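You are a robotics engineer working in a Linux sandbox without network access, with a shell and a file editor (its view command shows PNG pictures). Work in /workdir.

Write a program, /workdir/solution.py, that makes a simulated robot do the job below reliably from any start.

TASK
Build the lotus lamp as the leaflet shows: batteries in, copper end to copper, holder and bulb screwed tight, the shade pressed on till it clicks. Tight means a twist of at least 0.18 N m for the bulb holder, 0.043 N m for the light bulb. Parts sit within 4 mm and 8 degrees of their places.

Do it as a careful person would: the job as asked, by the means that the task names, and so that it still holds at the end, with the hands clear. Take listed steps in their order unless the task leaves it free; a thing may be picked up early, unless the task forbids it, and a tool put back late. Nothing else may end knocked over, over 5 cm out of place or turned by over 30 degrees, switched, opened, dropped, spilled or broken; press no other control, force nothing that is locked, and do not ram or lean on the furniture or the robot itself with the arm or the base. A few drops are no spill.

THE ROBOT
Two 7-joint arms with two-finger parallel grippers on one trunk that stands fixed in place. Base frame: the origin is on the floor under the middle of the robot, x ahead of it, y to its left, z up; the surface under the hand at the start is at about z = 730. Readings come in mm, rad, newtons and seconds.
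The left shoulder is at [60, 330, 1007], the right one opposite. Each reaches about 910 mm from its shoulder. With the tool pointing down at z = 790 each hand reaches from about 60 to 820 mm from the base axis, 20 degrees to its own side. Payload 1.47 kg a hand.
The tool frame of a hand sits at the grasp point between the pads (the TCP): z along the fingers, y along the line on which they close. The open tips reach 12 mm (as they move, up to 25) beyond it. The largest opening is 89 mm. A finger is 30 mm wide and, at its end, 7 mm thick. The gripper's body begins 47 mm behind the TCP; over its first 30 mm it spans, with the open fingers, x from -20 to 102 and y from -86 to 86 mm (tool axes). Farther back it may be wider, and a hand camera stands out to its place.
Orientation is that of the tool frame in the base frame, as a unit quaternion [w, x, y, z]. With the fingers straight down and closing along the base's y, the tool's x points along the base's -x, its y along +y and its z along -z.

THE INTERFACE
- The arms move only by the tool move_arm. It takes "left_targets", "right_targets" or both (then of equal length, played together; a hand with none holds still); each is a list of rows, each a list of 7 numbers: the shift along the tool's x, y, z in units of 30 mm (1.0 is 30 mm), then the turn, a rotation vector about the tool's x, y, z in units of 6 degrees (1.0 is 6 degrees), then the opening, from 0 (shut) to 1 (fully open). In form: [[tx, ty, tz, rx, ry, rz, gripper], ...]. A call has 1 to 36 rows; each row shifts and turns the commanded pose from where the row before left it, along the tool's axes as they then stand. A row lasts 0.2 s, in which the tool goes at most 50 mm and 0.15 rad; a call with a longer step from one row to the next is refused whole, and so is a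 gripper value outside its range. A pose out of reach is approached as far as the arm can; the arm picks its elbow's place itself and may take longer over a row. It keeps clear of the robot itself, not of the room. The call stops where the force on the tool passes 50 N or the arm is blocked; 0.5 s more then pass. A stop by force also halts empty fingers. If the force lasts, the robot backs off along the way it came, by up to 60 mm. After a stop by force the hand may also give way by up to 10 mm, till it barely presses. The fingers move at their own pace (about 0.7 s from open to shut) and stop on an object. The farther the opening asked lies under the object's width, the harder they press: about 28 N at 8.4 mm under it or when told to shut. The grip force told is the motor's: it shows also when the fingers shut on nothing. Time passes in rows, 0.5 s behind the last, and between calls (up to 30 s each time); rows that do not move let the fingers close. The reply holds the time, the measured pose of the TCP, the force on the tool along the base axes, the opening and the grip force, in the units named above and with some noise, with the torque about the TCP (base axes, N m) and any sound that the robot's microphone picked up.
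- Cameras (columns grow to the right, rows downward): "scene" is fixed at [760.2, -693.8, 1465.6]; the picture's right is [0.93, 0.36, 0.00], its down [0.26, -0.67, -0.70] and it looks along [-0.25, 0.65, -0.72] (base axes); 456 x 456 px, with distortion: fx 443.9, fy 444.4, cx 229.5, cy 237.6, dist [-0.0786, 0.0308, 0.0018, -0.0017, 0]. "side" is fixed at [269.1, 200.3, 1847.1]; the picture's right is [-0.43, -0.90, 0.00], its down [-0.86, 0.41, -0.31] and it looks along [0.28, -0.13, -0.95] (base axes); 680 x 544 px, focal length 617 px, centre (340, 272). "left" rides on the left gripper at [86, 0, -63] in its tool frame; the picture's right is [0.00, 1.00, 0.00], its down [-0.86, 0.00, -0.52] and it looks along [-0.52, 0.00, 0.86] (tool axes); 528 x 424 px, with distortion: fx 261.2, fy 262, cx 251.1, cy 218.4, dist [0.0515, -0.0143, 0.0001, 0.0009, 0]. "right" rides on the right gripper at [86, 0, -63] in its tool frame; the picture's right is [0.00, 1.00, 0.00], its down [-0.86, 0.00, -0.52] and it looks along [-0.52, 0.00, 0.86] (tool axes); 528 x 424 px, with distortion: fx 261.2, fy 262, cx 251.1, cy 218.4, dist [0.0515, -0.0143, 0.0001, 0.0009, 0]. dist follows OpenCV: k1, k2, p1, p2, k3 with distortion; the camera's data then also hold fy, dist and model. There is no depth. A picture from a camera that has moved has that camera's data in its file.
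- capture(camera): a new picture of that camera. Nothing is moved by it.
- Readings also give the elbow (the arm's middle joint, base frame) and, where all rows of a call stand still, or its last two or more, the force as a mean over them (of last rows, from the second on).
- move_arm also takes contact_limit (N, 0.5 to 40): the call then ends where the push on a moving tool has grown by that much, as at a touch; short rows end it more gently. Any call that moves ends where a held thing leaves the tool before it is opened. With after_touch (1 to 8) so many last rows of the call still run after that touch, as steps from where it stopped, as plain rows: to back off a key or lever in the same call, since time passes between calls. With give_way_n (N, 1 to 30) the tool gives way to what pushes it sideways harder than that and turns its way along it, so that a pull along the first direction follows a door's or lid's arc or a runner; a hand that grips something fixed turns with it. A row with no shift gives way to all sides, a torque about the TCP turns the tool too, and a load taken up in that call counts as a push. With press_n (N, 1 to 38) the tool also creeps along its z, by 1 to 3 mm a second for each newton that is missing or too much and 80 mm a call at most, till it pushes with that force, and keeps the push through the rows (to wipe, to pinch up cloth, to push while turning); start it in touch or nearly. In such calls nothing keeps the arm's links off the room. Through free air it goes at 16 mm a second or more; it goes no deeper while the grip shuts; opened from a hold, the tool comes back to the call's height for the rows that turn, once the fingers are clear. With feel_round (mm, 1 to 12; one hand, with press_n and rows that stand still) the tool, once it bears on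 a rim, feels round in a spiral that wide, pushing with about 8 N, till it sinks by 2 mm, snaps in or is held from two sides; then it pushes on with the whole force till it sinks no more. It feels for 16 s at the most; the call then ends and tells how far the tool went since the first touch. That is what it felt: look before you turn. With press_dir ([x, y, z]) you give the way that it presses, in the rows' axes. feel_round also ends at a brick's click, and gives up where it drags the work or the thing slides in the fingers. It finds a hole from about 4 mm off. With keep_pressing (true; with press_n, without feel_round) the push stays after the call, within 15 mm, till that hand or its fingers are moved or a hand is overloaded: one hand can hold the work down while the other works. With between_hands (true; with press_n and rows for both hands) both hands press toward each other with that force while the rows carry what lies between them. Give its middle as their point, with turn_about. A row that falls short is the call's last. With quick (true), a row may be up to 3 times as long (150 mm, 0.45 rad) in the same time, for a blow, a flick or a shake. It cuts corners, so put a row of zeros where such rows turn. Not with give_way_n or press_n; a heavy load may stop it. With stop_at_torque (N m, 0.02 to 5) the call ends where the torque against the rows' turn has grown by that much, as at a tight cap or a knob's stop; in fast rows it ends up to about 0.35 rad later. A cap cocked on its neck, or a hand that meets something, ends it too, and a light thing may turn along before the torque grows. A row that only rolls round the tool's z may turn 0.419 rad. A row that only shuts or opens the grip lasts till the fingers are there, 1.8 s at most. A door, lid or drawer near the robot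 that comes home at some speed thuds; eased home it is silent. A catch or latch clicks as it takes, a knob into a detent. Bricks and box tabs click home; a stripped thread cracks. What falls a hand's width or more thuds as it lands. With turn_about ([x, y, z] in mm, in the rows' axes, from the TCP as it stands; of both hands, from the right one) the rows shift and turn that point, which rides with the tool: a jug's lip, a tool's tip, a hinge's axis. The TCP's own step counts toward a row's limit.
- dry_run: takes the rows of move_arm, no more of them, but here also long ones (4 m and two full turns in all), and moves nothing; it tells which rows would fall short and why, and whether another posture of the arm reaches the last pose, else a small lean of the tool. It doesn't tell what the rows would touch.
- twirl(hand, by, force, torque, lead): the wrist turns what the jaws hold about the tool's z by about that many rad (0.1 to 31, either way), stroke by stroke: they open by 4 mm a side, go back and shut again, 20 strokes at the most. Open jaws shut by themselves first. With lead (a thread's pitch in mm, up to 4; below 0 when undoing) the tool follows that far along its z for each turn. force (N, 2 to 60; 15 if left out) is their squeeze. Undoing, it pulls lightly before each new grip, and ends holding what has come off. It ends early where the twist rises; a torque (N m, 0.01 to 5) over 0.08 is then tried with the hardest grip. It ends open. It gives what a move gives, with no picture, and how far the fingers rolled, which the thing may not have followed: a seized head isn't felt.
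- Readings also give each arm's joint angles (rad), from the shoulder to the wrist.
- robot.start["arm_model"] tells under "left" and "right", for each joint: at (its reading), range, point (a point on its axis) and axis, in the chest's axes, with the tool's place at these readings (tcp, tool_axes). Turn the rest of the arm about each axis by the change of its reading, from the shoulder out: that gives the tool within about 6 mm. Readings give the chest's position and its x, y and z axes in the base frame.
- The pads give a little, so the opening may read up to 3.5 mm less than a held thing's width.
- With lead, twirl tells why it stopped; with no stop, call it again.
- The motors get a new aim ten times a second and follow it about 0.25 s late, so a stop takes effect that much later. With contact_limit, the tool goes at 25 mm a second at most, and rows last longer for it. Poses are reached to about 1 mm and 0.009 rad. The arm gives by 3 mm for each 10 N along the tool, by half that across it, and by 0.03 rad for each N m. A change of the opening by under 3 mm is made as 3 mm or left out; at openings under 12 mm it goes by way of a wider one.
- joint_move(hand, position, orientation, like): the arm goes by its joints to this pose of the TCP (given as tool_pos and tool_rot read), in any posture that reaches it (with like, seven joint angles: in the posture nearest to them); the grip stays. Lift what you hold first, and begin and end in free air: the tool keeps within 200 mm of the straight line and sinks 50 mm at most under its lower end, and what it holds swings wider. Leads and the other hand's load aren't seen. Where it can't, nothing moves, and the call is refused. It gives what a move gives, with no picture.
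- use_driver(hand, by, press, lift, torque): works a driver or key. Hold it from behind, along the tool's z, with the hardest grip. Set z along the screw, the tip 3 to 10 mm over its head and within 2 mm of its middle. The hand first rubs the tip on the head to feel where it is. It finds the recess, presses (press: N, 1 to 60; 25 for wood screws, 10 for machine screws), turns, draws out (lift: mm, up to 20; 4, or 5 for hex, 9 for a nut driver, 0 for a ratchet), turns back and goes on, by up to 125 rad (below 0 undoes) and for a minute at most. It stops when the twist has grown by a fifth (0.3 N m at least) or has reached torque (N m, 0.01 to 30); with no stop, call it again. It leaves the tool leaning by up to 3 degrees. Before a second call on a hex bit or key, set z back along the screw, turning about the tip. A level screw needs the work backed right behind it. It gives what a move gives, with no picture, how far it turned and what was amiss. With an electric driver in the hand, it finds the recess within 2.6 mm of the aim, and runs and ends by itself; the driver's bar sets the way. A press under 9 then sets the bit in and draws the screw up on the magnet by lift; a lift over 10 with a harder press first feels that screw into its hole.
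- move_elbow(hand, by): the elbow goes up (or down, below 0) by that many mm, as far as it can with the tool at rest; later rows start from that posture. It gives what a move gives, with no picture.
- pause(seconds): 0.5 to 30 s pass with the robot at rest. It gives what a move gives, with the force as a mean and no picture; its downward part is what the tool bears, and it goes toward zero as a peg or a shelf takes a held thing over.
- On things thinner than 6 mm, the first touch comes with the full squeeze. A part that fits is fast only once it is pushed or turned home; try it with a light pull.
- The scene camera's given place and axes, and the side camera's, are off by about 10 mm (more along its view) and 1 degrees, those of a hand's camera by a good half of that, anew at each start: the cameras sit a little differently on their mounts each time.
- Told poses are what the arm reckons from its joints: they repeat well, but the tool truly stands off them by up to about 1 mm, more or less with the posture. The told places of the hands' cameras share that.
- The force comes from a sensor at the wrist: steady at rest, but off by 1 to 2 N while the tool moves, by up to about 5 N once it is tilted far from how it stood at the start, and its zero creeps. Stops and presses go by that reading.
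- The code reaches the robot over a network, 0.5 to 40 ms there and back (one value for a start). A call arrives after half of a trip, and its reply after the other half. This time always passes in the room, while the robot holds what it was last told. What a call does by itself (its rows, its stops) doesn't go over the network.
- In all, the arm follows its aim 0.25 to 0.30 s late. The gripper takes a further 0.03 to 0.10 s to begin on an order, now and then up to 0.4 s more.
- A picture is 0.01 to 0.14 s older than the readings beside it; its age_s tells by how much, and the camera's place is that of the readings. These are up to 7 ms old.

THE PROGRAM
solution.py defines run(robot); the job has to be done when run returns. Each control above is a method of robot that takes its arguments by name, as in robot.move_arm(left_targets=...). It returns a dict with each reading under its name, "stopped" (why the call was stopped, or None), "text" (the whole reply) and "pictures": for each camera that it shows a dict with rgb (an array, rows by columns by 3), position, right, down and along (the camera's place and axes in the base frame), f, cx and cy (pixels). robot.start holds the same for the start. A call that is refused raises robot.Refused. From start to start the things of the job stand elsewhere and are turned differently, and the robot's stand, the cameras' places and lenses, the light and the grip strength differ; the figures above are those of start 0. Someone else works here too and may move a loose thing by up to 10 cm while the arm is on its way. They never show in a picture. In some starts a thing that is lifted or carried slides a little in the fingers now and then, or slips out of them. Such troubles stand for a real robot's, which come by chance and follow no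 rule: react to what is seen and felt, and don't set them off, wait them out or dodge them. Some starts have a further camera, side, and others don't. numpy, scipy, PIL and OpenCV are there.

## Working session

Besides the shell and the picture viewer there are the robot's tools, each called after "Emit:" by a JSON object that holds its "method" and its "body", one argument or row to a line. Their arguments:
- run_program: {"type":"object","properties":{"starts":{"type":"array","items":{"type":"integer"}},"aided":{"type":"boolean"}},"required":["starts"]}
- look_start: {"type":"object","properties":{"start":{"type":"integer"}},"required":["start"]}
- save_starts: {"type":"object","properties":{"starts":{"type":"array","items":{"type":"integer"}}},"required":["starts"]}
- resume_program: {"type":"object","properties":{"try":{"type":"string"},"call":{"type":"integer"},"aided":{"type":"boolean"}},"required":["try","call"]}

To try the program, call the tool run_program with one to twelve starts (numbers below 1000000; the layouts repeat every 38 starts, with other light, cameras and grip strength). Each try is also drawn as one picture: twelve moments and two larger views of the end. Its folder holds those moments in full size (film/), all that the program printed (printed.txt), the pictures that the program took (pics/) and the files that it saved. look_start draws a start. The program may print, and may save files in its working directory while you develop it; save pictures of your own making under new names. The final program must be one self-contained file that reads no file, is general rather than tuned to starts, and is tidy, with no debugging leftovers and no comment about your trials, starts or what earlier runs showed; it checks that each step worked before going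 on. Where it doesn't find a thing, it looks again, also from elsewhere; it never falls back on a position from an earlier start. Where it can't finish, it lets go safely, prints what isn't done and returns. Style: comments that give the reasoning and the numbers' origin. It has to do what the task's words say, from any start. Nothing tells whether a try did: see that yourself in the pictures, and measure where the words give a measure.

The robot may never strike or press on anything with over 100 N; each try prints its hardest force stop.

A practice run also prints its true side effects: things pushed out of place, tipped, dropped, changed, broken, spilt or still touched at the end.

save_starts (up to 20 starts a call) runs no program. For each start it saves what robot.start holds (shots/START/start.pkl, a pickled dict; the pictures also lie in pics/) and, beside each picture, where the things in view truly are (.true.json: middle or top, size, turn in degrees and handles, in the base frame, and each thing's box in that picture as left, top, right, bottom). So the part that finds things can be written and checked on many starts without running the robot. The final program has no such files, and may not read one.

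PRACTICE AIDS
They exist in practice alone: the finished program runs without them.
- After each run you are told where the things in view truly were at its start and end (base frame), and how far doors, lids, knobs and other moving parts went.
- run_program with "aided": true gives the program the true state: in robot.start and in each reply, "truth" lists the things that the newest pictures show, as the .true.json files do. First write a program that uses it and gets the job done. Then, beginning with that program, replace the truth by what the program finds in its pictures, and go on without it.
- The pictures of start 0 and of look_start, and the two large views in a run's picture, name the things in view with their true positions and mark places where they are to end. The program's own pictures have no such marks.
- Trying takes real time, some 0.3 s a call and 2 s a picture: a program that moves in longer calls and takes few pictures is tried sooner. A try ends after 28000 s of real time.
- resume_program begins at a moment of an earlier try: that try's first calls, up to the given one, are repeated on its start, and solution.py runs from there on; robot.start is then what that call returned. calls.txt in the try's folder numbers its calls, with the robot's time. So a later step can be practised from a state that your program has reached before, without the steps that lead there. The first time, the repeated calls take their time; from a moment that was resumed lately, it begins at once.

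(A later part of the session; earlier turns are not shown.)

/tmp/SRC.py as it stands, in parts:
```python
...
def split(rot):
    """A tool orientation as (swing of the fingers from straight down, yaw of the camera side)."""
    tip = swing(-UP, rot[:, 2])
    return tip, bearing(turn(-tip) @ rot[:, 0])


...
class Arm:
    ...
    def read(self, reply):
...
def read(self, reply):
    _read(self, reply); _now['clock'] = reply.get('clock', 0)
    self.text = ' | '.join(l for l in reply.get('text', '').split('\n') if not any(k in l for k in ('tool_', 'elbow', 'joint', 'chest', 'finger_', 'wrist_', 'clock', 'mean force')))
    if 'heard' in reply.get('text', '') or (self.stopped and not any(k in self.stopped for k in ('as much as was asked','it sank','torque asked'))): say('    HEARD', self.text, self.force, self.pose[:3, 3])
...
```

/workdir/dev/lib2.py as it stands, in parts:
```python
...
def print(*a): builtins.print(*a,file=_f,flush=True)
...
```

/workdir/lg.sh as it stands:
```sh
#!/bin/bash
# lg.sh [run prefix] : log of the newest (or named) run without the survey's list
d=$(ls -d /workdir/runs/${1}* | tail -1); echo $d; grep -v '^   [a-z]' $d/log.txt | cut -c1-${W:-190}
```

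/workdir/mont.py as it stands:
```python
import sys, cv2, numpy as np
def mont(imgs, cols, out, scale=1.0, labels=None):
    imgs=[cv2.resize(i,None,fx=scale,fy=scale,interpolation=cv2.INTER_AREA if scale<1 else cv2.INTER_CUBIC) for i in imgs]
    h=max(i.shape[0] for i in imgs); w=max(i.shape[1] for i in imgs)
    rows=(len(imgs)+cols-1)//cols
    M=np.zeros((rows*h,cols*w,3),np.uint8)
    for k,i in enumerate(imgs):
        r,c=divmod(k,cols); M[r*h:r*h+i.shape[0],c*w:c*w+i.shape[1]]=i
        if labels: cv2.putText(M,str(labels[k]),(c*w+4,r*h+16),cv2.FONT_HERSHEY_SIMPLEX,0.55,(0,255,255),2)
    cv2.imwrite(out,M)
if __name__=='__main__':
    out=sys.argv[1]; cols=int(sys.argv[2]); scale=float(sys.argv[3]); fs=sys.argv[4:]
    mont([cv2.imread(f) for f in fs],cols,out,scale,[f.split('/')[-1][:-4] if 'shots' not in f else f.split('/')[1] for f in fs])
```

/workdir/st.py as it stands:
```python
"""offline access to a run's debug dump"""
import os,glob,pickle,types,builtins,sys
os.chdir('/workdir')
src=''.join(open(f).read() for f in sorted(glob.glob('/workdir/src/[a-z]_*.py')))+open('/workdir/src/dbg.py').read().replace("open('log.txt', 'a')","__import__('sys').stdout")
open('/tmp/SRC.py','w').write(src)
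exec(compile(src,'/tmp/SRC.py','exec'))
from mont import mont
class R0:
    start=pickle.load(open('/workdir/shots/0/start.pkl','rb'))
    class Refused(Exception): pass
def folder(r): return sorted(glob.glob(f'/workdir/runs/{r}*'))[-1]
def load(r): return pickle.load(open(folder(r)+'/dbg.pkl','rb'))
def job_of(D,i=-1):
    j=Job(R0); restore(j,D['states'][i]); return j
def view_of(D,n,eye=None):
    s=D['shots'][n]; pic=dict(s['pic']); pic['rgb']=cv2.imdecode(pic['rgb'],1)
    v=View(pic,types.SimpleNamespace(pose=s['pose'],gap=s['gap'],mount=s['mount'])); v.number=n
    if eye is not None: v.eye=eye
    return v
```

```bash
cd /workdir; W=170 ./lg.sh 036_start116 | awk '/== the spacer at 156/{p=1} p' | head -120; grep "^   spacer" runs/036_start116/log.txt
```

```text
== the spacer at 156 mm at 749 s, call 497, real 1089
    lamp 0.61 [431.67 102.64 730.  ] 55.6 [-1.03 -1.76]
    skew [ 2.34  0.33 -0.39]
    inspect 0.57 [ 450.73 -160.96  739.96] [-0.09 -0.58 -0.81] [-1.93 -0.04  0.42]
    cost 15.1
    grasp right [ 450.83 -158.49  765.35] [-0.09 -0.58 -0.81] 56 in part [-12.22  -4.45  26.46] [ 0. -0. -1.]
    last look 0.27 [ 0.4   0.6  -1.41]
!! TROUBLE the spacer has moved ['put_on:1711', 'bring:1718', 'fetch:1379', 'grip:1400']
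== the spacer at 156 mm at 775 s, call 515, real 1118
    lamp 0.61 [431.78 103.55 730.  ] 54.4 [0.11 0.91]
  stand [431.78 103.55 730.  ] 54 -> [431.78 103.55 730.  ] 54
    lamp 0.68 [433.01 104.44 730.  ] 54.7 [1.23 0.89]
    skew [-1.73  2.22 -0.88]
    inspect 0.86 [468.16 468.12 740.6 ] [0.02 0.01 1.  ] [-0.   -0.77  1.1 ]
    cost 6.3
    grasp left [468.7  468.37 762.55] [-0.02 -0.01 -1.  ] 4 in part [ 0.    0.   26.46] [ 0.  0. -1.]
    last look 0.85 [-0.13 -0.16  0.12]
    gap 17.7 27.3 [0.6 0.4 0. ]
    lamp 0.82 [433.04 104.44 730.  ] 55.0 [0.03 0.  ]
    in hand 0.8 [ 0.04 -0.08  0.99] [ 0.13  1.32 -0.08] 17.7
    going to 216.0 False 215.3 [-0.3 -0.2  0.1]
    going to 167.0 False 167.7 [-0.1  0.1  0.2]
    lamp 0.8 [433.   104.34 730.  ] 55.0 [-0.02 -0.1 ]
    down to 167.7 beside [-0.25  0.22]
    SEAT spacer 0.74 [ 0.43 -0.03  0.71] [ 0.25 -0.24 -0.  ]
== the medium petal tier at 165 mm at 886 s, call 592, real 1264
    inspect 0.69 [652.87 312.57 743.92] [-0.02 -0.    1.  ] [-0.84  0.01  0.25]
    cost 7.7
    grasp left [652.33 312.5  770.31] [ 0.02  0.   -1.  ] 2 in part [ 0.   0.  34.4] [ 0.  0. -1.]
    last look 0.72 [ 0.17  0.65 -0.16]
    gap 22.1 28.1 [0.4 0.4 0. ]
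    lamp 0.82 [433.06 104.39 730.  ] 55.0 [ 0.04 -0.05]
    in hand 0.73 [ 2.78 -0.35  0.06] [ 0.43 -1.11  0.09] 22.1
    going to 216.0 False 216.0 [-0.8 -2.1  0.7]
    going to 163.0 False 164.2 [-2.5 -0.8  2.7]
    lamp 0.8 [432.87 104.48 730.  ] 54.9 [-0.15  0.03]
    down to 164.2 beside [ 0.3 -0.2]
    SEAT medium petal tier 0.75 [ 1.24 -0.05 -0.71] [-0.1   0.26  0.06]
== the spacer at 181 mm at 920 s, call 619, real 1336
    lamp 0.64 [431.88 103.41 729.99] 54.9 [-1.14 -1.03]
    skew [ 1.82 -0.95 -0.97]
    inspect 0.55 [ 449.72 -160.12  740.39] [-0.36 -0.48 -0.8 ] [ 4.41 -3.07  3.  ]
    cost 11.2
    grasp right [ 451.87 -158.06  765.73] [-0.36 -0.48 -0.8 ] 31 in part [ 6.5  11.26 26.46] [-0. -0. -1.]
    last look 0.3 [ 0.63  0.34 -1.45]
!! TROUBLE the spacer has moved ['put_on:1711', 'bring:1718', 'fetch:1379', 'grip:1400']
== the spacer at 181 mm at 947 s, call 637, real 1363
    lamp 0.62 [432.29 103.61 729.99] 54.3 [0.41 0.19]
  stand [432.29 103.61 729.99] 54 -> [438. 118. 730.] 54
    lamp 0.69 [433.21 104.6  729.98] 54.8 [0.92 0.99]
    grasp left [433.26 104.73 972.77] [-0. -0. -1.] -4 -6
    lamp 0.64 [433.16 104.65 729.98] 54.5 [-0.05  0.05]
    gap 7.6
    lifted [  0.4   0.4 -14.3] [433.4 104.9 987.3]
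    lamp 0.69 [436.62 117.19 730.  ] 54.3 [-1.38 -0.81]
    skew [ 1.94 -1.15 -1.  ]
    inspect 0.59 [ 450.62 -158.86  741.78] [-0.64 -0.19 -0.74] [1.31 0.28 1.69]
    cost 16.6
    grasp right [ 458.33 -160.86  767.68] [-0.64 -0.19 -0.74] 12 in part [ 6.5  11.26 28.27] [ 0. -0. -1.]
    last look 0.26 [ 0.12  0.78 -1.2 ]
!! TROUBLE the spacer has moved ['put_on:1711', 'bring:1718', 'fetch:1379', 'grip:1400']
== the spacer at 181 mm at 1063 s, call 712, real 1529
    lamp 0.62 [437.56 117.91 729.99] 54.0 [0.94 0.72]
  stand [437.56 117.91 729.99] 54 -> [437.56 117.91 730.  ] 54
    lamp 0.71 [437.67 118.52 729.99] 54.3 [0.11 0.62]
    skew [-1.58  2.1  -0.6 ]
    inspect 0.55 [332.59 118.98 754.84] [-0.81 -0.01 -0.58] [-15.76 -17.62  12.98]
    cost 14.8
    grasp left [326.81 106.49 764.  ] [ 0.37  0.76 -0.54] 57 in part [10.63 12.66  5.  ] [-0.64 -0.77  0.  ]
    last look 0.03 [-0.09  0.25  0.23]
!! TROUBLE the spacer has moved ['put_on:1711', 'bring:1718', 'fetch:1379', 'grip:1400']
== the spacer at 181 mm at 1177 s, call 771, real 1674
    lamp 0.61 [437.31 117.64 729.99] 54.1 [-0.36 -0.88]
  stand [437.31 117.64 729.99] 54 -> [522.  98. 730.] 54
    lamp 0.7 [437.8  118.57 729.99] 54.3 [0.48 0.93]
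    grasp left [437.81 118.6  961.77] [-0. -0. -1.] 4 1
    lamp 0.63 [437.53 118.5  729.98] 54.1 [-0.26 -0.06]
    gap 7.6
    lifted [  0.4   0.7 -14.4] [437.1 119.3 976.1]
    lamp 0.68 [522.4   97.86 730.  ] 53.9 [ 0.4  -0.14]
    skew [-1.43  2.02 -0.35]
    inspect 0.41 [345.53 135.43 737.43] [-0.89 -0.01 -0.46] [-2.27  2.55 -5.09]
!! TROUBLE the spacer is not where it was seen ['put_on:1711', 'bring:1718', 'fetch:1365', 'inspect:1340']
== the spacer at 181 mm at 1279 s, call 843, real 1819
    lamp 0.62 [521.7   97.02 730.  ] 53.8 [-0.69 -0.85]
  stand [521.7   97.02 730.  ] 54 -> [521.7   97.02 730.  ] 54
    lamp 0.71 [521.09  96.73 729.99] 54.1 [-0.61 -0.29]
    skew [ 2.4  -1.56 -1.25]
    inspect 0.5 [ 447.63 -158.93  738.43] [-0.6  -0.06 -0.8 ] [ 2.31 -1.62  1.11]
!! TROUBLE the spacer is not where it was seen ['put_on:1711', 'bring:1718', 'fetch:1365', 'inspect:1340']
end 1366 s, call 904, real 1901
   spacer [467.92 468.85 739.25] [-0.14  0.05 -0.99] (0.61, 0.93)
   spacer [ 447.97 -159.53  740.25] [-0.5  -0.26 -0.83] (0.25, 0.75)
   spacer [467.65 468.81 738.76] [-0.16  0.   -0.99] (0.6, 0.9)
   spacer [ 452.66 -160.92  739.54] [ 0.19 -0.52 -0.83] (0.32, 0.73)
   spacer [468.16 468.9  739.5 ] [-0.14  0.03 -0.99] (0.6, 0.92)
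   spacer [ 445.31 -157.05  737.39] [-0.67  0.24 -0.7 ] (0.22, 0.73)
   spacer [ 449.31 -159.14  740.1 ] [-0.37  0.08 -0.93] (0.24, 0.78)
   spacer [348.35 136.6  741.86] [ 0.77  0.01 -0.64] (0.5, 0.74)
   spacer [347.8  132.88 742.51] [ 0.78 -0.03 -0.62] (0.22, 0.72)
   spacer [ 445.32 -157.31  737.32] [-0.67  0.22 -0.71] (0.21, 0.72)
```

```bash
cd /workdir && W=170 ./lg.sh 036_start131 | awk '/== the leaf pair at 70/{p=1} p' | head -90; grep "^   leaf" runs/036_start131/log.txt; cat crops.py
```

```text
== the leaf pair at 70 mm at 354 s, call 208, real 540
    inspect 0.93 [675.32 -92.19 735.28] [ 0.01 -0.01  1.  ] [ 0.59 -0.4   0.25]
    other arm 30.007851846942753 81.7912379396233
    cost 30.0
    grasp right [673.22 -89.21 761.38] [ 0.38 -0.51 -0.78] 106 in part [ 4.01  0.49 32.04] [-0.64 -0.08 -0.77]
    last look 0.86 [-0.38 -0.13 -0.19]
    touched 4.2
    then 4.7 [-0.1 -0.6  0.9]
    gap 20.9 28.2 [ 0.2 -0.2  2.3]
    lamp 0.63 [430.43  95.42 730.  ] -128.3 [-0.06 -0.48]
    in hand 0.61 [-0.39 -0.03  1.22] [ 0.35 -0.69  2.11] 20.9
    going to 216.0 True 227.3 [-0.1  0.   0.4]
    FELT 146.6 [ -1.5  -5.4 -80.7]  [ 0.  -0.1  0.2]
    going to 69.0 False 68.5 [-0.1  0.   0.1]
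    lamp 0.54 [430.76  94.96 730.  ] -128.3 [ 0.27 -0.94]
    SEARCHED 0.54 [430.89  94.03 730.  ] -128.3 [-0.  0.  1.]
    down to 68.5 beside [-0.79 -5.12]
    SEAT leaf pair 0.65 [ 0.91  0.85 -0.71] [  0.52   3.07 167.45]
    grasp right [423.33  93.41 831.47] [ 0.63  0.05 -0.78] 132 in part [-7.9   0.97 32.04] [ 0.64 -0.08 -0.77]
    last look 0.62 [ 0.07 -1.65  0.07]
    gap 21.5 27.5 [-0.1 -1.6 -0.4]
    SEAT leaf pair 0.71 [ 1.33  0.79 -1.92] [-1.11  0.5  11.64]
    grasp right [419.95  88.6  826.97] [ 0.77  0.39 -0.5 ] -24 in part [11.8  -1.45 28.87] [-0.86  0.11 -0.5 ]
    last look 0.64 [ 0.5  -0.75  0.03]
    gap 21.2 28.0 [ 2.  -1.4  0. ]
    SEAT leaf pair 0.77 [ 1.41  0.88 -2.14] [-1.32  0.7   6.17]
== the stem sleeve at 82 mm at 474 s, call 262, real 749
    inspect 0.95 [ 478.97 -116.31  743.1 ] [-0.01  0.   -1.  ] [ 2.11 -1.11  0.75]
    cost 19.7
    grasp right [ 484.31 -113.24  766.11] [-0.56 -0.34 -0.76] 5 in part [-3.79 -4.52 31.08] [ 0.41  0.49 -0.77]
    last look 0.86 [-0.04  0.03 -0.  ]
    gap 18.0 27.2 [-0.5 -0.4  0. ]
    lamp 0.64 [430.28  95.07 730.  ] -126.9 [-0.22 -0.83]
    in hand 0.87 [ 2.    0.03 -0.76] [ 0.29  5.45 -0.75] 18.0
    going to 216.0 True 227.5 [0.  0.4 0.8]
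    FELT 147.4 [ -0.1  -2.5 -80.2]  [0.2 0.1 0.1]
    going to 81.0 False 81.1 [ 0.1 -0.1  0.8]
    lamp 0.58 [430.4   95.41 730.  ] -127.4 [-0.09 -0.49]
    down to 81.1 beside [-0.08 -2.94]
    SEAT stem sleeve 0.55 [ 0.64 -0.37  0.53] [-0.17  0.17  0.01]
== the leaf pair at 98 mm at 521 s, call 290, real 818
    inspect 0.92 [ 501.41 -289.37  740.93] [ 0. -0.  1.] [ 0.71 -0.6   1.5 ]
    cost 27.1
    grasp right [ 502.16 -285.44  766.97] [-0.11 -0.63 -0.77] 75 in part [ 4.01 -0.49 32.04] [-0.64  0.08 -0.77]
    last look 0.87 [ 0.09  0.04 -0.07]
    gap 21.5 28.0 [-0.4 -0.6  0. ]
    lamp 0.61 [430.15  95.33 730.  ] -127.3 [-0.35 -0.57]
    in hand 0.81 [-0.61  0.22  1.03] [-0.55 -0.32 -0.47] 21.5
    going to 216.0 True 227.1 [-0.3  0.   0.3]
    FELT 220.6 [-1.4 -0.7 -6.5] and): it sank and bears again, or is held from two side [0.3 0.7 1.6]
    going to 97.0 True 220.6 [0.2 0.6 0.6]
    FELT 220.5 [ 0.3 -0.1 -0.1]  [ 0.  -4.8  7.2]
    going to 97.0 True 220.5 [-1.  -1.6  0.5]
    FELT 220.8 [ 0.6 -0.3  0.3]  [ 0.3 -5.2  8.2]
    lamp 0.59 [431.44  96.32 730.  ] -127.3 [0.94 0.41]
    down to 220.8 beside [ 0.56 -0.49]
    SEAT leaf pair 0.37 [  0.22  -0.25 111.62] [ 0.58 -0.22 -3.19]
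    grasp right [429.98  96.17 967.52] [ 0.01 -0.01 -1.  ] 59 in part [-0.  -0.  27.9] [-0. -0. -1.]
    last look 0.17 [-0.11  0.03 -0.04]
!! TROUBLE the leaf pair has moved ['put_on:1712', 'check_seat:1821', 'set_right:1832', 'grip:1400']
== the leaf pair at 98 mm at 613 s, call 324, real 988
    lamp 0.59 [432.98  92.76 730.  ] -127.2 [ 2.49 -3.14]
    lamp 0.69 [432.42  92.62 730.  ] -126.5 [-0.56 -0.15]
    skew [-0.21 -0.67 -1.66]
    SEAT leaf pair 0.33 [ 0.28 -0.4  -0.14] [-0.22  0.28 -1.23]
!! TROUBLE the leaf pair is not on the lamp ['put_on:1712', 'check_seat:1814']
== the leaf pair at 98 mm at 686 s, call 375, real 1059
    lamp 0.62 [432.86  92.61 730.  ] -126.3 [ 0.45 -0.01]
  stand [432.86  92.61 730.  ] -126 -> [432.86  92.61 730.  ] -126
    lamp 0.69 [432.28  92.55 730.  ] -126.3 [-0.58 -0.06]
    skew [ 0.12 -0.31 -1.93]
    inspect 0.32 [446.88 350.87 737.73] [-0.12  0.2   0.97] [-6.5  -1.38 -4.94]
!! TROUBLE the leaf pair is not where it was seen ['put_on:1711', 'bring:1718', 'fetch:1365', 'inspect:1340']
== the leaf pair at 98 mm at 778 s, call 430, real 1161
    lamp 0.63 [432.86  92.33 730.  ] -126.3 [ 0.58 -0.22]
  stand [432.86  92.33 730.  ] -126 -> [482.  38. 730.] -126
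    lamp 0.62 [431.92  92.36 730.  ] -126.0 [-0.94  0.03]
    grasp left [431.88  92.38 972.78] [ 0. -0. -1.] -3 -1
    lamp 0.66 [432.07  92.38 730.  ] -126.5 [0.15 0.02]
    gap 7.5
    lifted [  0.1   0.2 -13.7] [431.7  93.1 986.9]
    lamp 0.62 [483.77  38.19 730.  ] -126.0 [1.77 0.19]
    skew [ 0.41 -0.6  -1.99]
    inspect 0.25 [475.94 384.91 738.23] [ 0.37 -0.21  0.91] [ 1.48  0.52 -3.39]
!! TROUBLE the leaf pair is not where it was seen ['put_on:1711', 'bring:1718', 'fetch:1365', 'inspect:1340']
== the leaf pair at 98 mm at 898 s, call 501, real 1315
    lamp 0.65 [484.88  38.01 730.  ] -126.0 [ 1.11 -0.19]
  stand [484.88  38.01 730.  ] -126 -> [484.88  38.01 730.  ] -126
    lamp 0.59 [484.25  37.85 730.  ] -126.4 [-0.62 -0.16]
    skew [ 0.2  -0.26 -1.95]
   leaf pair [674.73 -91.8  735.04] [0.11 0.06 0.99] (0.71, 0.9)
   leaf pair [ 500.71 -288.77  739.42] [-0.07  0.    1.  ] (0.61, 0.91)
   leaf pair [453.38 352.25 742.67] [-0.24  0.38  0.89] (0.12, 0.4)
   leaf pair [474.46 384.39 741.61] [ 0.55 -0.26  0.79] (0.11, 0.4)
   leaf pair [464.96 339.31 738.63] [0.26 0.   0.96] (0.12, 0.34)
import sys,glob,pickle,cv2
from mont import mont
D=pickle.load(open(sorted(glob.glob(f'/workdir/runs/{sys.argv[1]}*'))[-1]+'/dbg.pkl','rb'))
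C=D['crops']; print(len(C)); a=int(sys.argv[2]) if len(sys.argv)>2 else 0; b=int(sys.argv[3]) if len(sys.argv)>3 else a+40
mont([cv2.imdecode(c,1) for c in C[a:b or None]],min(8,len(C[a:b or None])),'/workdir/'+(sys.argv[4] if len(sys.argv)>4 else 'v.png'))
```

```bash
cd /workdir && W=170 ./lg.sh 036_start131 | head -64; python crops.py 036_start131 22 70
```

```text
/workdir/runs/036_start131
== the first battery at 0 s, call 0, real 0
  mounts sd [0.23 0.15 0.21 0.   0.01 0.01] marks [ 3.23  0.26  5.26 -0.26  0.45  0.53] 383
  mount [ 4.11  0.07  5.85 -0.26  0.44  0.51]
  mounts sd [0.17 0.13 0.18 0.   0.   0.01] marks [  3.71   0.96 -14.02  -0.16  -0.43   0.65] 387
  mount [  2.37  -0.18 -14.16  -0.15  -0.43   0.65]
    lamp 0.76 [560.04 121.52 730.  ] -70.5 [0.01 0.  ]
  stand [560.04 121.52 730.  ] -70 -> [430.  92. 730.] -123
    lamp 0.74 [559.73 121.52 730.  ] -70.4 [-0.31 -0.01]
    grasp left [559.7  121.52 961.78] [ 0. -0. -1.] 2 -40
    lamp 0.72 [559.45 121.01 730.  ] -70.1 [-0.28 -0.51]
    gap 7.5
    lifted [ -0.1   0.  -12.4] [559.8 121.6 975.2]
    lamp 0.73 [430.48  92.32 730.  ] -127.8 [0.48 0.32]
    copper 1 {1: np.float32(-0.073476434), -1: np.float32(0.99916494)}
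    inspect 0.86 [389.52 -68.1  742.9 ] [ 1.   -0.01  0.  ] [-1.61 -0.52 -0.93]
    cost 21.9
    grasp left [383.16 -72.61 768.58] [ 0.59  0.14 -0.79] 48 in part [-25.72  -4.53  -7.11] [0.8  0.14 0.59]
    last look 0.8 [ 0.14 -0.3  -0.08]
    gap 13.9 28.4 [ 0.3 -0.5  0.4]
    in hand 0.79 [-0.77  0.09 -0.34] [-0.05 -0.38 -0.01] 13.9
    ACCEPTED
    lamp 0.75 [431.44  92.39 730.  ] -127.3 [0.96 0.06]
    in hand 0.7 [1.09 0.04 0.35] [ 0.47  2.17 -0.49] 13.9
    ACCEPTED
    lamp 0.79 [430.72  92.41 730.  ] -127.6 [-0.72  0.02]
    slid False 0.7329863757905414 [1.4 2.  0.2]
    lowered 0.7 [-0.7  0.4  2.5] roll -19
    lamp 0.77 [430.28  92.58 730.  ] -127.6 [-0.44  0.17]
    SEAT battery 0.85 [ 1.12 -0.64 -0.49] [-0.04 -0.01  1.  ]
== the second battery at 175 s, call 98, real 315
    lamp 0.75 [430.38  92.32 730.  ] -128.2 [ 0.1  -0.26]
    copper -1 {1: np.float32(1.1632338), -1: np.float32(-0.09193517)}
    inspect 0.84 [ 389.66 -133.3   743.1 ] [ 1.   -0.02  0.01] [-1.45 -1.   -0.69]
    cost 20.7
    grasp left [ 380.14 -137.6   768.17] [ 0.68  0.12 -0.72] 51 in part [-25.18  -4.44 -10.06] [0.73 0.13 0.67]
    last look 0.8 [ 0.02  0.04 -0.01]
    gap 13.9 27.7 [0.1 0.  0.8]
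    in hand 0.84 [-1.2   0.28 -0.66] [ 0.27  1.11 -0.13] 13.9
    ACCEPTED
    lamp 0.76 [430.66  93.23 730.  ] -127.6 [0.28 0.91]
    in hand 0.77 [ 1.1  -0.17  0.06] [ 0.35  0.82 -0.15] 13.9
    ACCEPTED
    lamp 0.76 [431.21  92.82 730.  ] -127.7 [ 0.55 -0.4 ]
    slid False 0.45227510431942486 [-1.4 -2.6  0.2]
    lowered -0.1 [0.1 0.1 2.7] roll -19
    lamp 0.77 [430.18  92.62 730.  ] -127.9 [-1.03 -0.21]
    SEAT battery 0.81 [-0.7   0.28 -0.  ] [0.02 0.   1.  ]
== the foot cover at 14 mm at 238 s, call 141, real 387
    lamp 0.81 [430.34  93.54 730.  ] -128.3 [0.16 0.92]
    skew [ 1.38 -2.85 -1.33]
    inspect 0.77 [ 649.77 -365.19  753.19] [ 0.04 -0.07  1.  ] [-0.12 -0.47  1.12]
    cost 21.0
    grasp right [ 653.3  -361.78  789.42] [-0.25 -0.55 -0.8 ] 74 in part [ 2.14  5.88 56.02] [-0.22 -0.6  -0.77]
    last look 0.76 [-0.32  0.48 -0.62]
    gap 23.2 27.9 [-0.1 -0.1 -0.1]
    lamp 0.7 [430.65  93.32 730.  ] -127.5 [ 0.31 -0.22]
    in hand 0.66 [0.04 0.16 0.7 ] [ 0.   -0.43  0.  ] 23.2
    going to 216.0 False 216.1 [ 0.1  0.1 -0.2]
    going to 13.0 False 12.8 [-0.1 -0.9  1.4]
    lamp 0.74 [430.44  91.98 730.  ] -128.3 [ 0.1  -1.56]
    down to 12.8 beside [0.42 1.05]
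    SEAT foot cover 0.59 [-0.73  0.44 -3.05] [ 0.74  0.44 -0.02]
== the stem sleeve at 54 mm at 295 s, call 178, real 449
78
```

View /workdir/v.png

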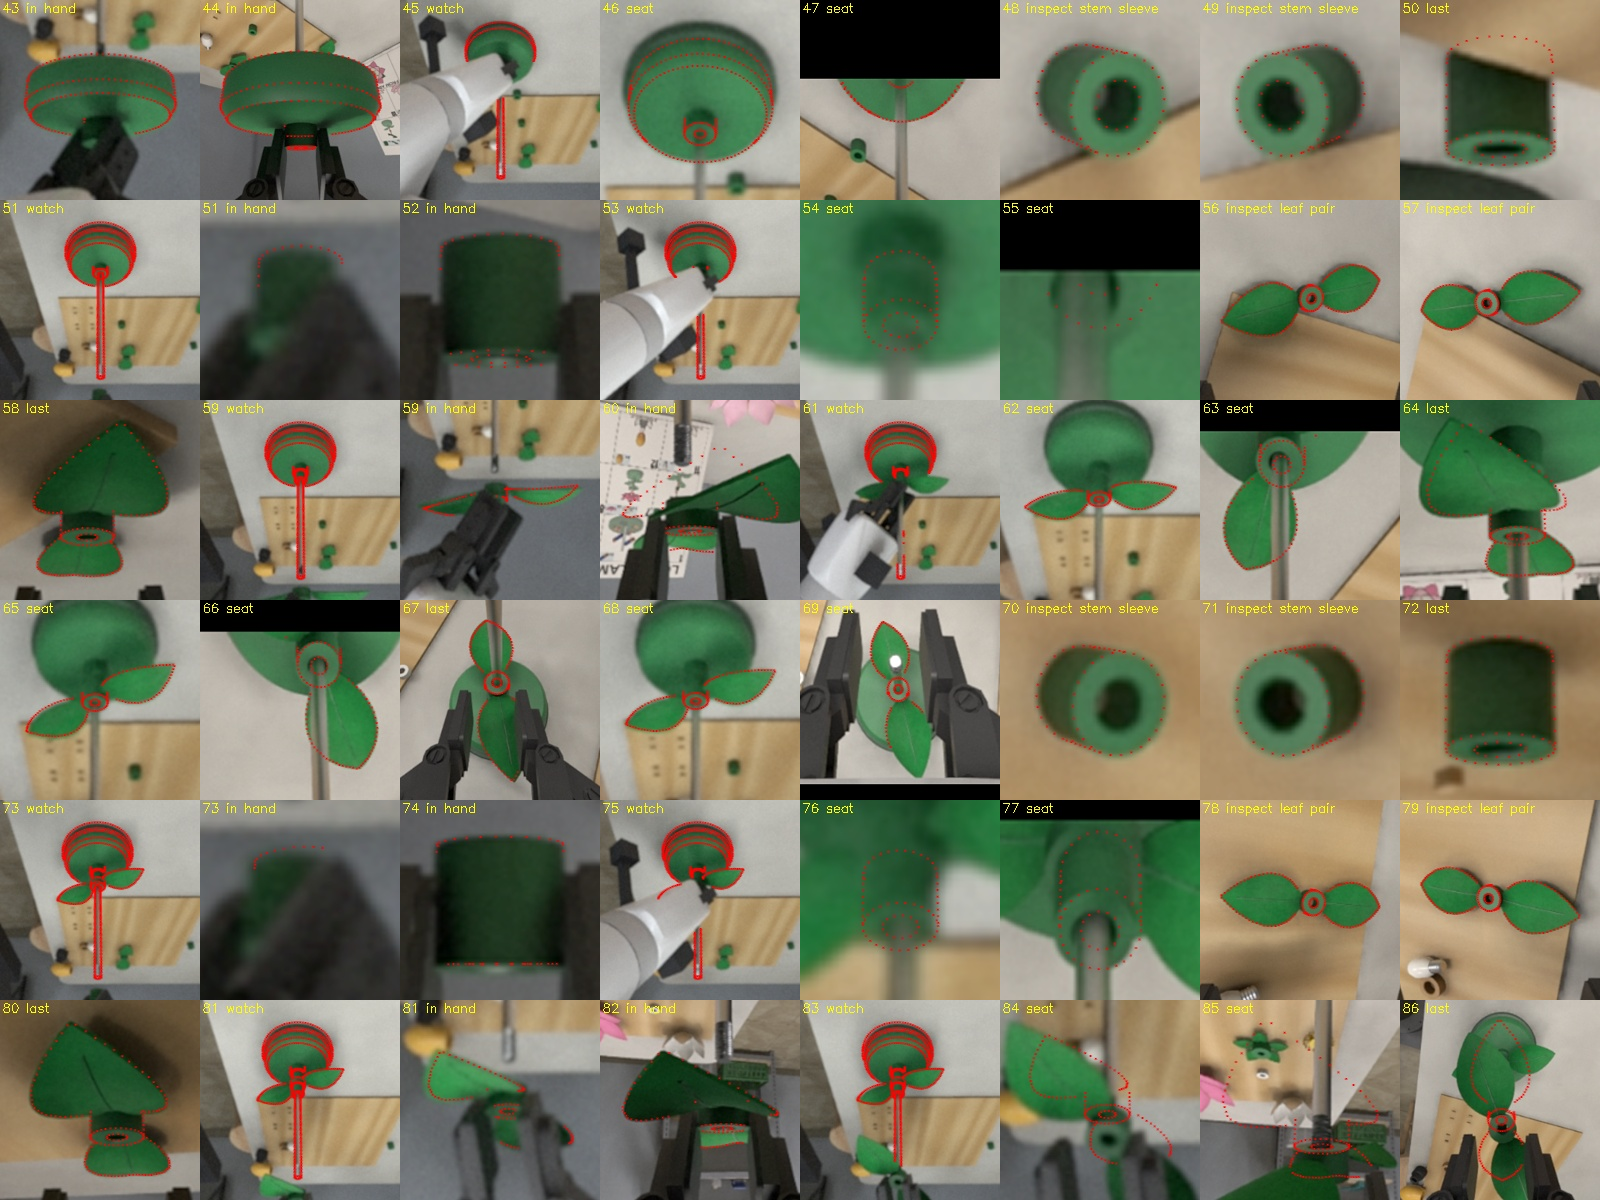

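```bash
cd /workdir && cat > t42.py <<'E'
import glob,re,sys
for d in sorted(glob.glob('runs/03[56]*')):
    L=open(d+'/log.txt').read().split('\n'); out=[]; step=''; first=True
    for i,l in enumerate(L):
        if l.startswith('=='): step=l[7:].split(' at ')[0].split()[-1][:4]; first=True
        if 'skew' in l: out.append('S'+str([round(float(x),1) for x in re.findall(r'-?\d+\.\d*',l)]))
        if 'in hand' in l and step!='batt' and L[i-1].strip().startswith('lamp'):
            v=[float(x) for x in re.findall(r'-?\d+\.\d*',L[i-1].split('[')[-1])]; sc=L[i-1].split()[1]
            m=(v[0]**2+v[1]**2)**.5
            nxt=next((x for x in L[i:i+4] if 'going to' in x),'')
            hit='HIT' if 'True' in nxt and step not in('hold','bulb','shad') else ''
            if m>1.2 or hit: out.append(f'{step}:{m:.1f}{hit}')
    print(d[5:],' '.join(out))
E
python t42.py
```

```text
035_start120 S[-0.5, 0.4, -1.2] pair:0.0HIT slee:0.5HIT S[-0.5, -0.6, -2.0] tier:0.3HIT tier:0.5HIT S[0.1, -0.1, -2.0]
035_start121 S[0.6, -0.3, -1.0] S[0.4, 0.2, -1.8] S[0.2, 0.9, -1.2] S[0.1, 0.5, -1.5] S[0.5, -0.1, -1.7]
035_start122 S[-0.8, -3.1, -1.2] S[-0.3, -2.3, -1.8] slee:0.1HIT S[-0.7, -2.1, -1.9] S[-0.5, -2.4, -2.0] S[-0.3, -2.6, -0.9] pair:0.1HIT slee:0.4HIT pair:0.2HIT slee:0.3HIT S[-0.5, -1.5, -2.7] caly:0.1HIT spac:0.4HIT S[-0.3, -4.0, -1.1] S[0.2, -2.9, -0.6] shad:1.7 S[-0.2, -2.2, 0.0] shad:1.5
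035_start124 S[-0.8, -1.1, -1.1] S[-0.5, -2.5, -1.8] S[-1.1, -1.9, -1.8] pair:0.1HIT S[-1.1, -2.0, -2.0] crow:0.2HIT S[-0.7, -2.2, -1.5] S[-0.8, -1.5, -0.5] S[-1.3, -0.9, -0.6] S[-0.8, -1.1, -0.7] S[-0.9, -1.2, -0.6]
035_start125 S[-0.1, -3.0, -1.3] S[-0.1, -2.8, -1.8] S[0.5, 1.0, -1.9] tier:0.1HIT spac:3.8 crow:0.2HIT S[-0.5, -2.3, -1.9] bulb:1.5
035_start126 S[-0.6, -1.7, -0.8] S[0.1, 1.0, -0.8] S[-0.8, -1.5, -1.5] S[0.2, 0.6, -0.9] pair:0.4HIT S[-0.6, -1.8, -1.6] S[0.1, 1.0, -0.8] caly:0.1HIT tier:0.2HIT spac:0.1HIT S[-0.7, -1.8, -1.7]
035_start128 S[-4.0, -2.8, -0.6] S[-2.5, -2.7, -0.0] S[-2.6, -3.0, -0.1] S[2.5, -1.0, -2.2] S[-3.0, -1.9, -0.9] S[2.4, -1.7, -1.5] bulb:1.3 S[-3.0, -1.8, -0.8]
035_start129 S[0.4, -0.3, -1.6] slee:1.9 S[-0.5, -0.7, -1.6] S[-0.3, -1.0, -2.1] tier:0.6HIT crow:0.3HIT S[0.1, -1.2, -2.2]
035_start137 S[-0.5, -2.4, -0.6] S[-0.1, -1.9, -0.8] S[0.1, -0.8, -1.8] S[0.2, -0.9, -0.8] S[0.2, -1.0, -1.1] S[0.2, -0.8, -0.9]
035_start139 S[-0.1, -0.8, -1.2] slee:0.2HIT pair:0.2HIT S[0.1, -0.3, -1.5] S[-0.1, 0.6, -1.6] S[0.3, -0.5, -1.6] S[0.2, 0.0, -1.5]
035_start141 S[0.1, -2.2, -1.4] slee:1.6HIT pair:0.5HIT S[-1.0, 1.9, -0.7] S[0.3, -2.0, -1.5] S[0.6, -1.7, -1.6] S[-1.3, 2.0, -0.8] tier:0.2HIT S[-0.0, -1.1, -0.8]
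035_start151 S[-0.1, -0.1, -0.7] slee:0.5HIT pair:0.6HIT slee:0.5HIT pair:0.6HIT slee:0.4HIT S[-3.0, -2.6, -2.3] S[-3.0, -2.0, -1.9] spac:0.1HIT tier:0.1HIT crow:0.2HIT S[0.8, -0.2, -1.4] S[0.2, 0.4, -0.6]
036_start114 S[-2.3, 0.2, -1.1] S[1.2, 1.3, -0.7] spac:0.2HIT S[-2.5, -0.5, -1.6] bulb:1.3
036_start116 S[3.0, -1.6, -1.3] S[2.8, -1.2, -1.4] S[-1.6, 1.7, 0.4] S[2.9, -0.4, -1.4] S[-1.1, 1.3, 0.2] S[2.6, -0.5, -1.5] S[-1.1, 2.3, -0.8] S[2.3, 0.3, -0.4] S[-1.7, 2.2, -0.9] S[1.8, -0.9, -1.0] S[1.9, -1.1, -1.0] S[-1.6, 2.1, -0.6] S[-1.4, 2.0, -0.3] S[2.4, -1.6, -1.2]
036_start118 S[-1.9, -3.2, -1.4] slee:3.8HIT S[-0.2, -3.0, -1.9] pair:0.8HIT S[-2.0, -4.1, -2.0] slee:0.0HIT pair:0.1HIT S[0.2, -1.5, -2.5] S[0.2, -1.9, -2.9] spac:0.1HIT tier:0.1HIT S[-2.1, -3.6, -0.7] S[0.6, -2.0, -2.1] S[0.3, -2.3, -2.3] S[0.7, -1.5, -2.4] S[-1.6, -3.3, -1.4] S[0.3, -1.3, -1.8] S[-1.6, -2.8, -1.0]
036_start130 S[-1.2, 0.8, -0.9] S[0.1, -0.1, -0.2] S[-1.5, 0.5, -1.8] S[-1.6, 0.6, -1.1] bulb:2.7 S[-1.4, 0.3, -1.1]
036_start131 S[1.4, -2.9, -1.3] slee:3.9HIT pair:0.5HIT slee:0.9HIT pair:0.7HIT S[-0.2, -0.7, -1.7] S[0.1, -0.3, -1.9] S[0.4, -0.6, -2.0] S[0.2, -0.3, -1.9]
036_start132 S[-0.2, -2.1, -1.1] S[0.9, -1.6, -1.5] S[0.6, -2.6, -1.0]
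036_start133 S[1.3, -1.1, -1.1] slee:2.3HIT pair:0.1HIT slee:0.2HIT S[0.4, -0.8, -1.6] pair:0.1HIT S[3.7, 6.0, -0.3] tier:0.2HIT S[-0.9, -1.3, -0.8]
036_start159 S[0.9, -1.6, -0.5] S[1.4, -0.9, -0.7] S[-1.8, 2.4, -3.1] caly:0.1HIT spac:1.0HIT tier:0.3HIT crow:0.3HIT S[0.7, -0.2, -0.6]
036_start160 S[-0.2, -0.5, -1.1] S[-0.7, -1.9, -2.1] slee:0.3HIT pair:0.5HIT S[-0.4, 0.7, -0.8] slee:0.3HIT S[-0.0, -0.3, -2.7] tier:0.1HIT tier:0.4HIT S[0.3, 0.1, -0.1]
036_start162 S[0.1, -0.1, -1.4] slee:2.6 S[-0.0, 0.7, -0.9] S[-0.0, 0.9, -1.1] slee:0.2HIT S[0.1, 0.8, -1.6] S[0.2, 0.2, -0.7] S[-0.2, 1.2, -1.1] S[-0.7, 1.5, -0.7]
036_start175 S[0.2, -1.5, -1.0] slee:1.5HIT pair:0.3HIT slee:0.2HIT pair:0.4HIT slee:0.3HIT S[0.1, 1.6, -1.7] S[-0.1, -1.3, -1.7] S[-0.2, 2.5, -1.8] spac:0.2HIT crow:0.3HIT S[-0.2, 1.8, -1.4] S[0.2, -2.1, -1.5] S[0.1, 1.7, -1.3]
036_start177 S[1.9, -1.1, -1.2] slee:2.7HIT pair:2.3HIT slee:1.0HIT pair:0.9HIT slee:1.0HIT S[0.4, 0.9, -1.4] caly:0.0HIT tier:0.2HIT tier:0.3HIT crow:0.3HIT S[0.8, -0.9, -1.5]
```

```bash
cd /workdir && cat > t43.py <<'E'
from st import *
D=load(sys.argv[1]); ims=[]
for n in map(int,sys.argv[2:]):
    v=view_of(D,n); im=v.rgb[...,::-1].copy(); im=(255*(im/255.)**.75).astype(np.uint8); cv2.putText(im,str(n),(5,20),0,.7,(0,255,255),2); ims.append(im)
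mont(ims,3,'/workdir/v.png')
E
python t43.py 036_start131 83 84 85 86 103 104 105 106 107
```

```text
(no output)
```

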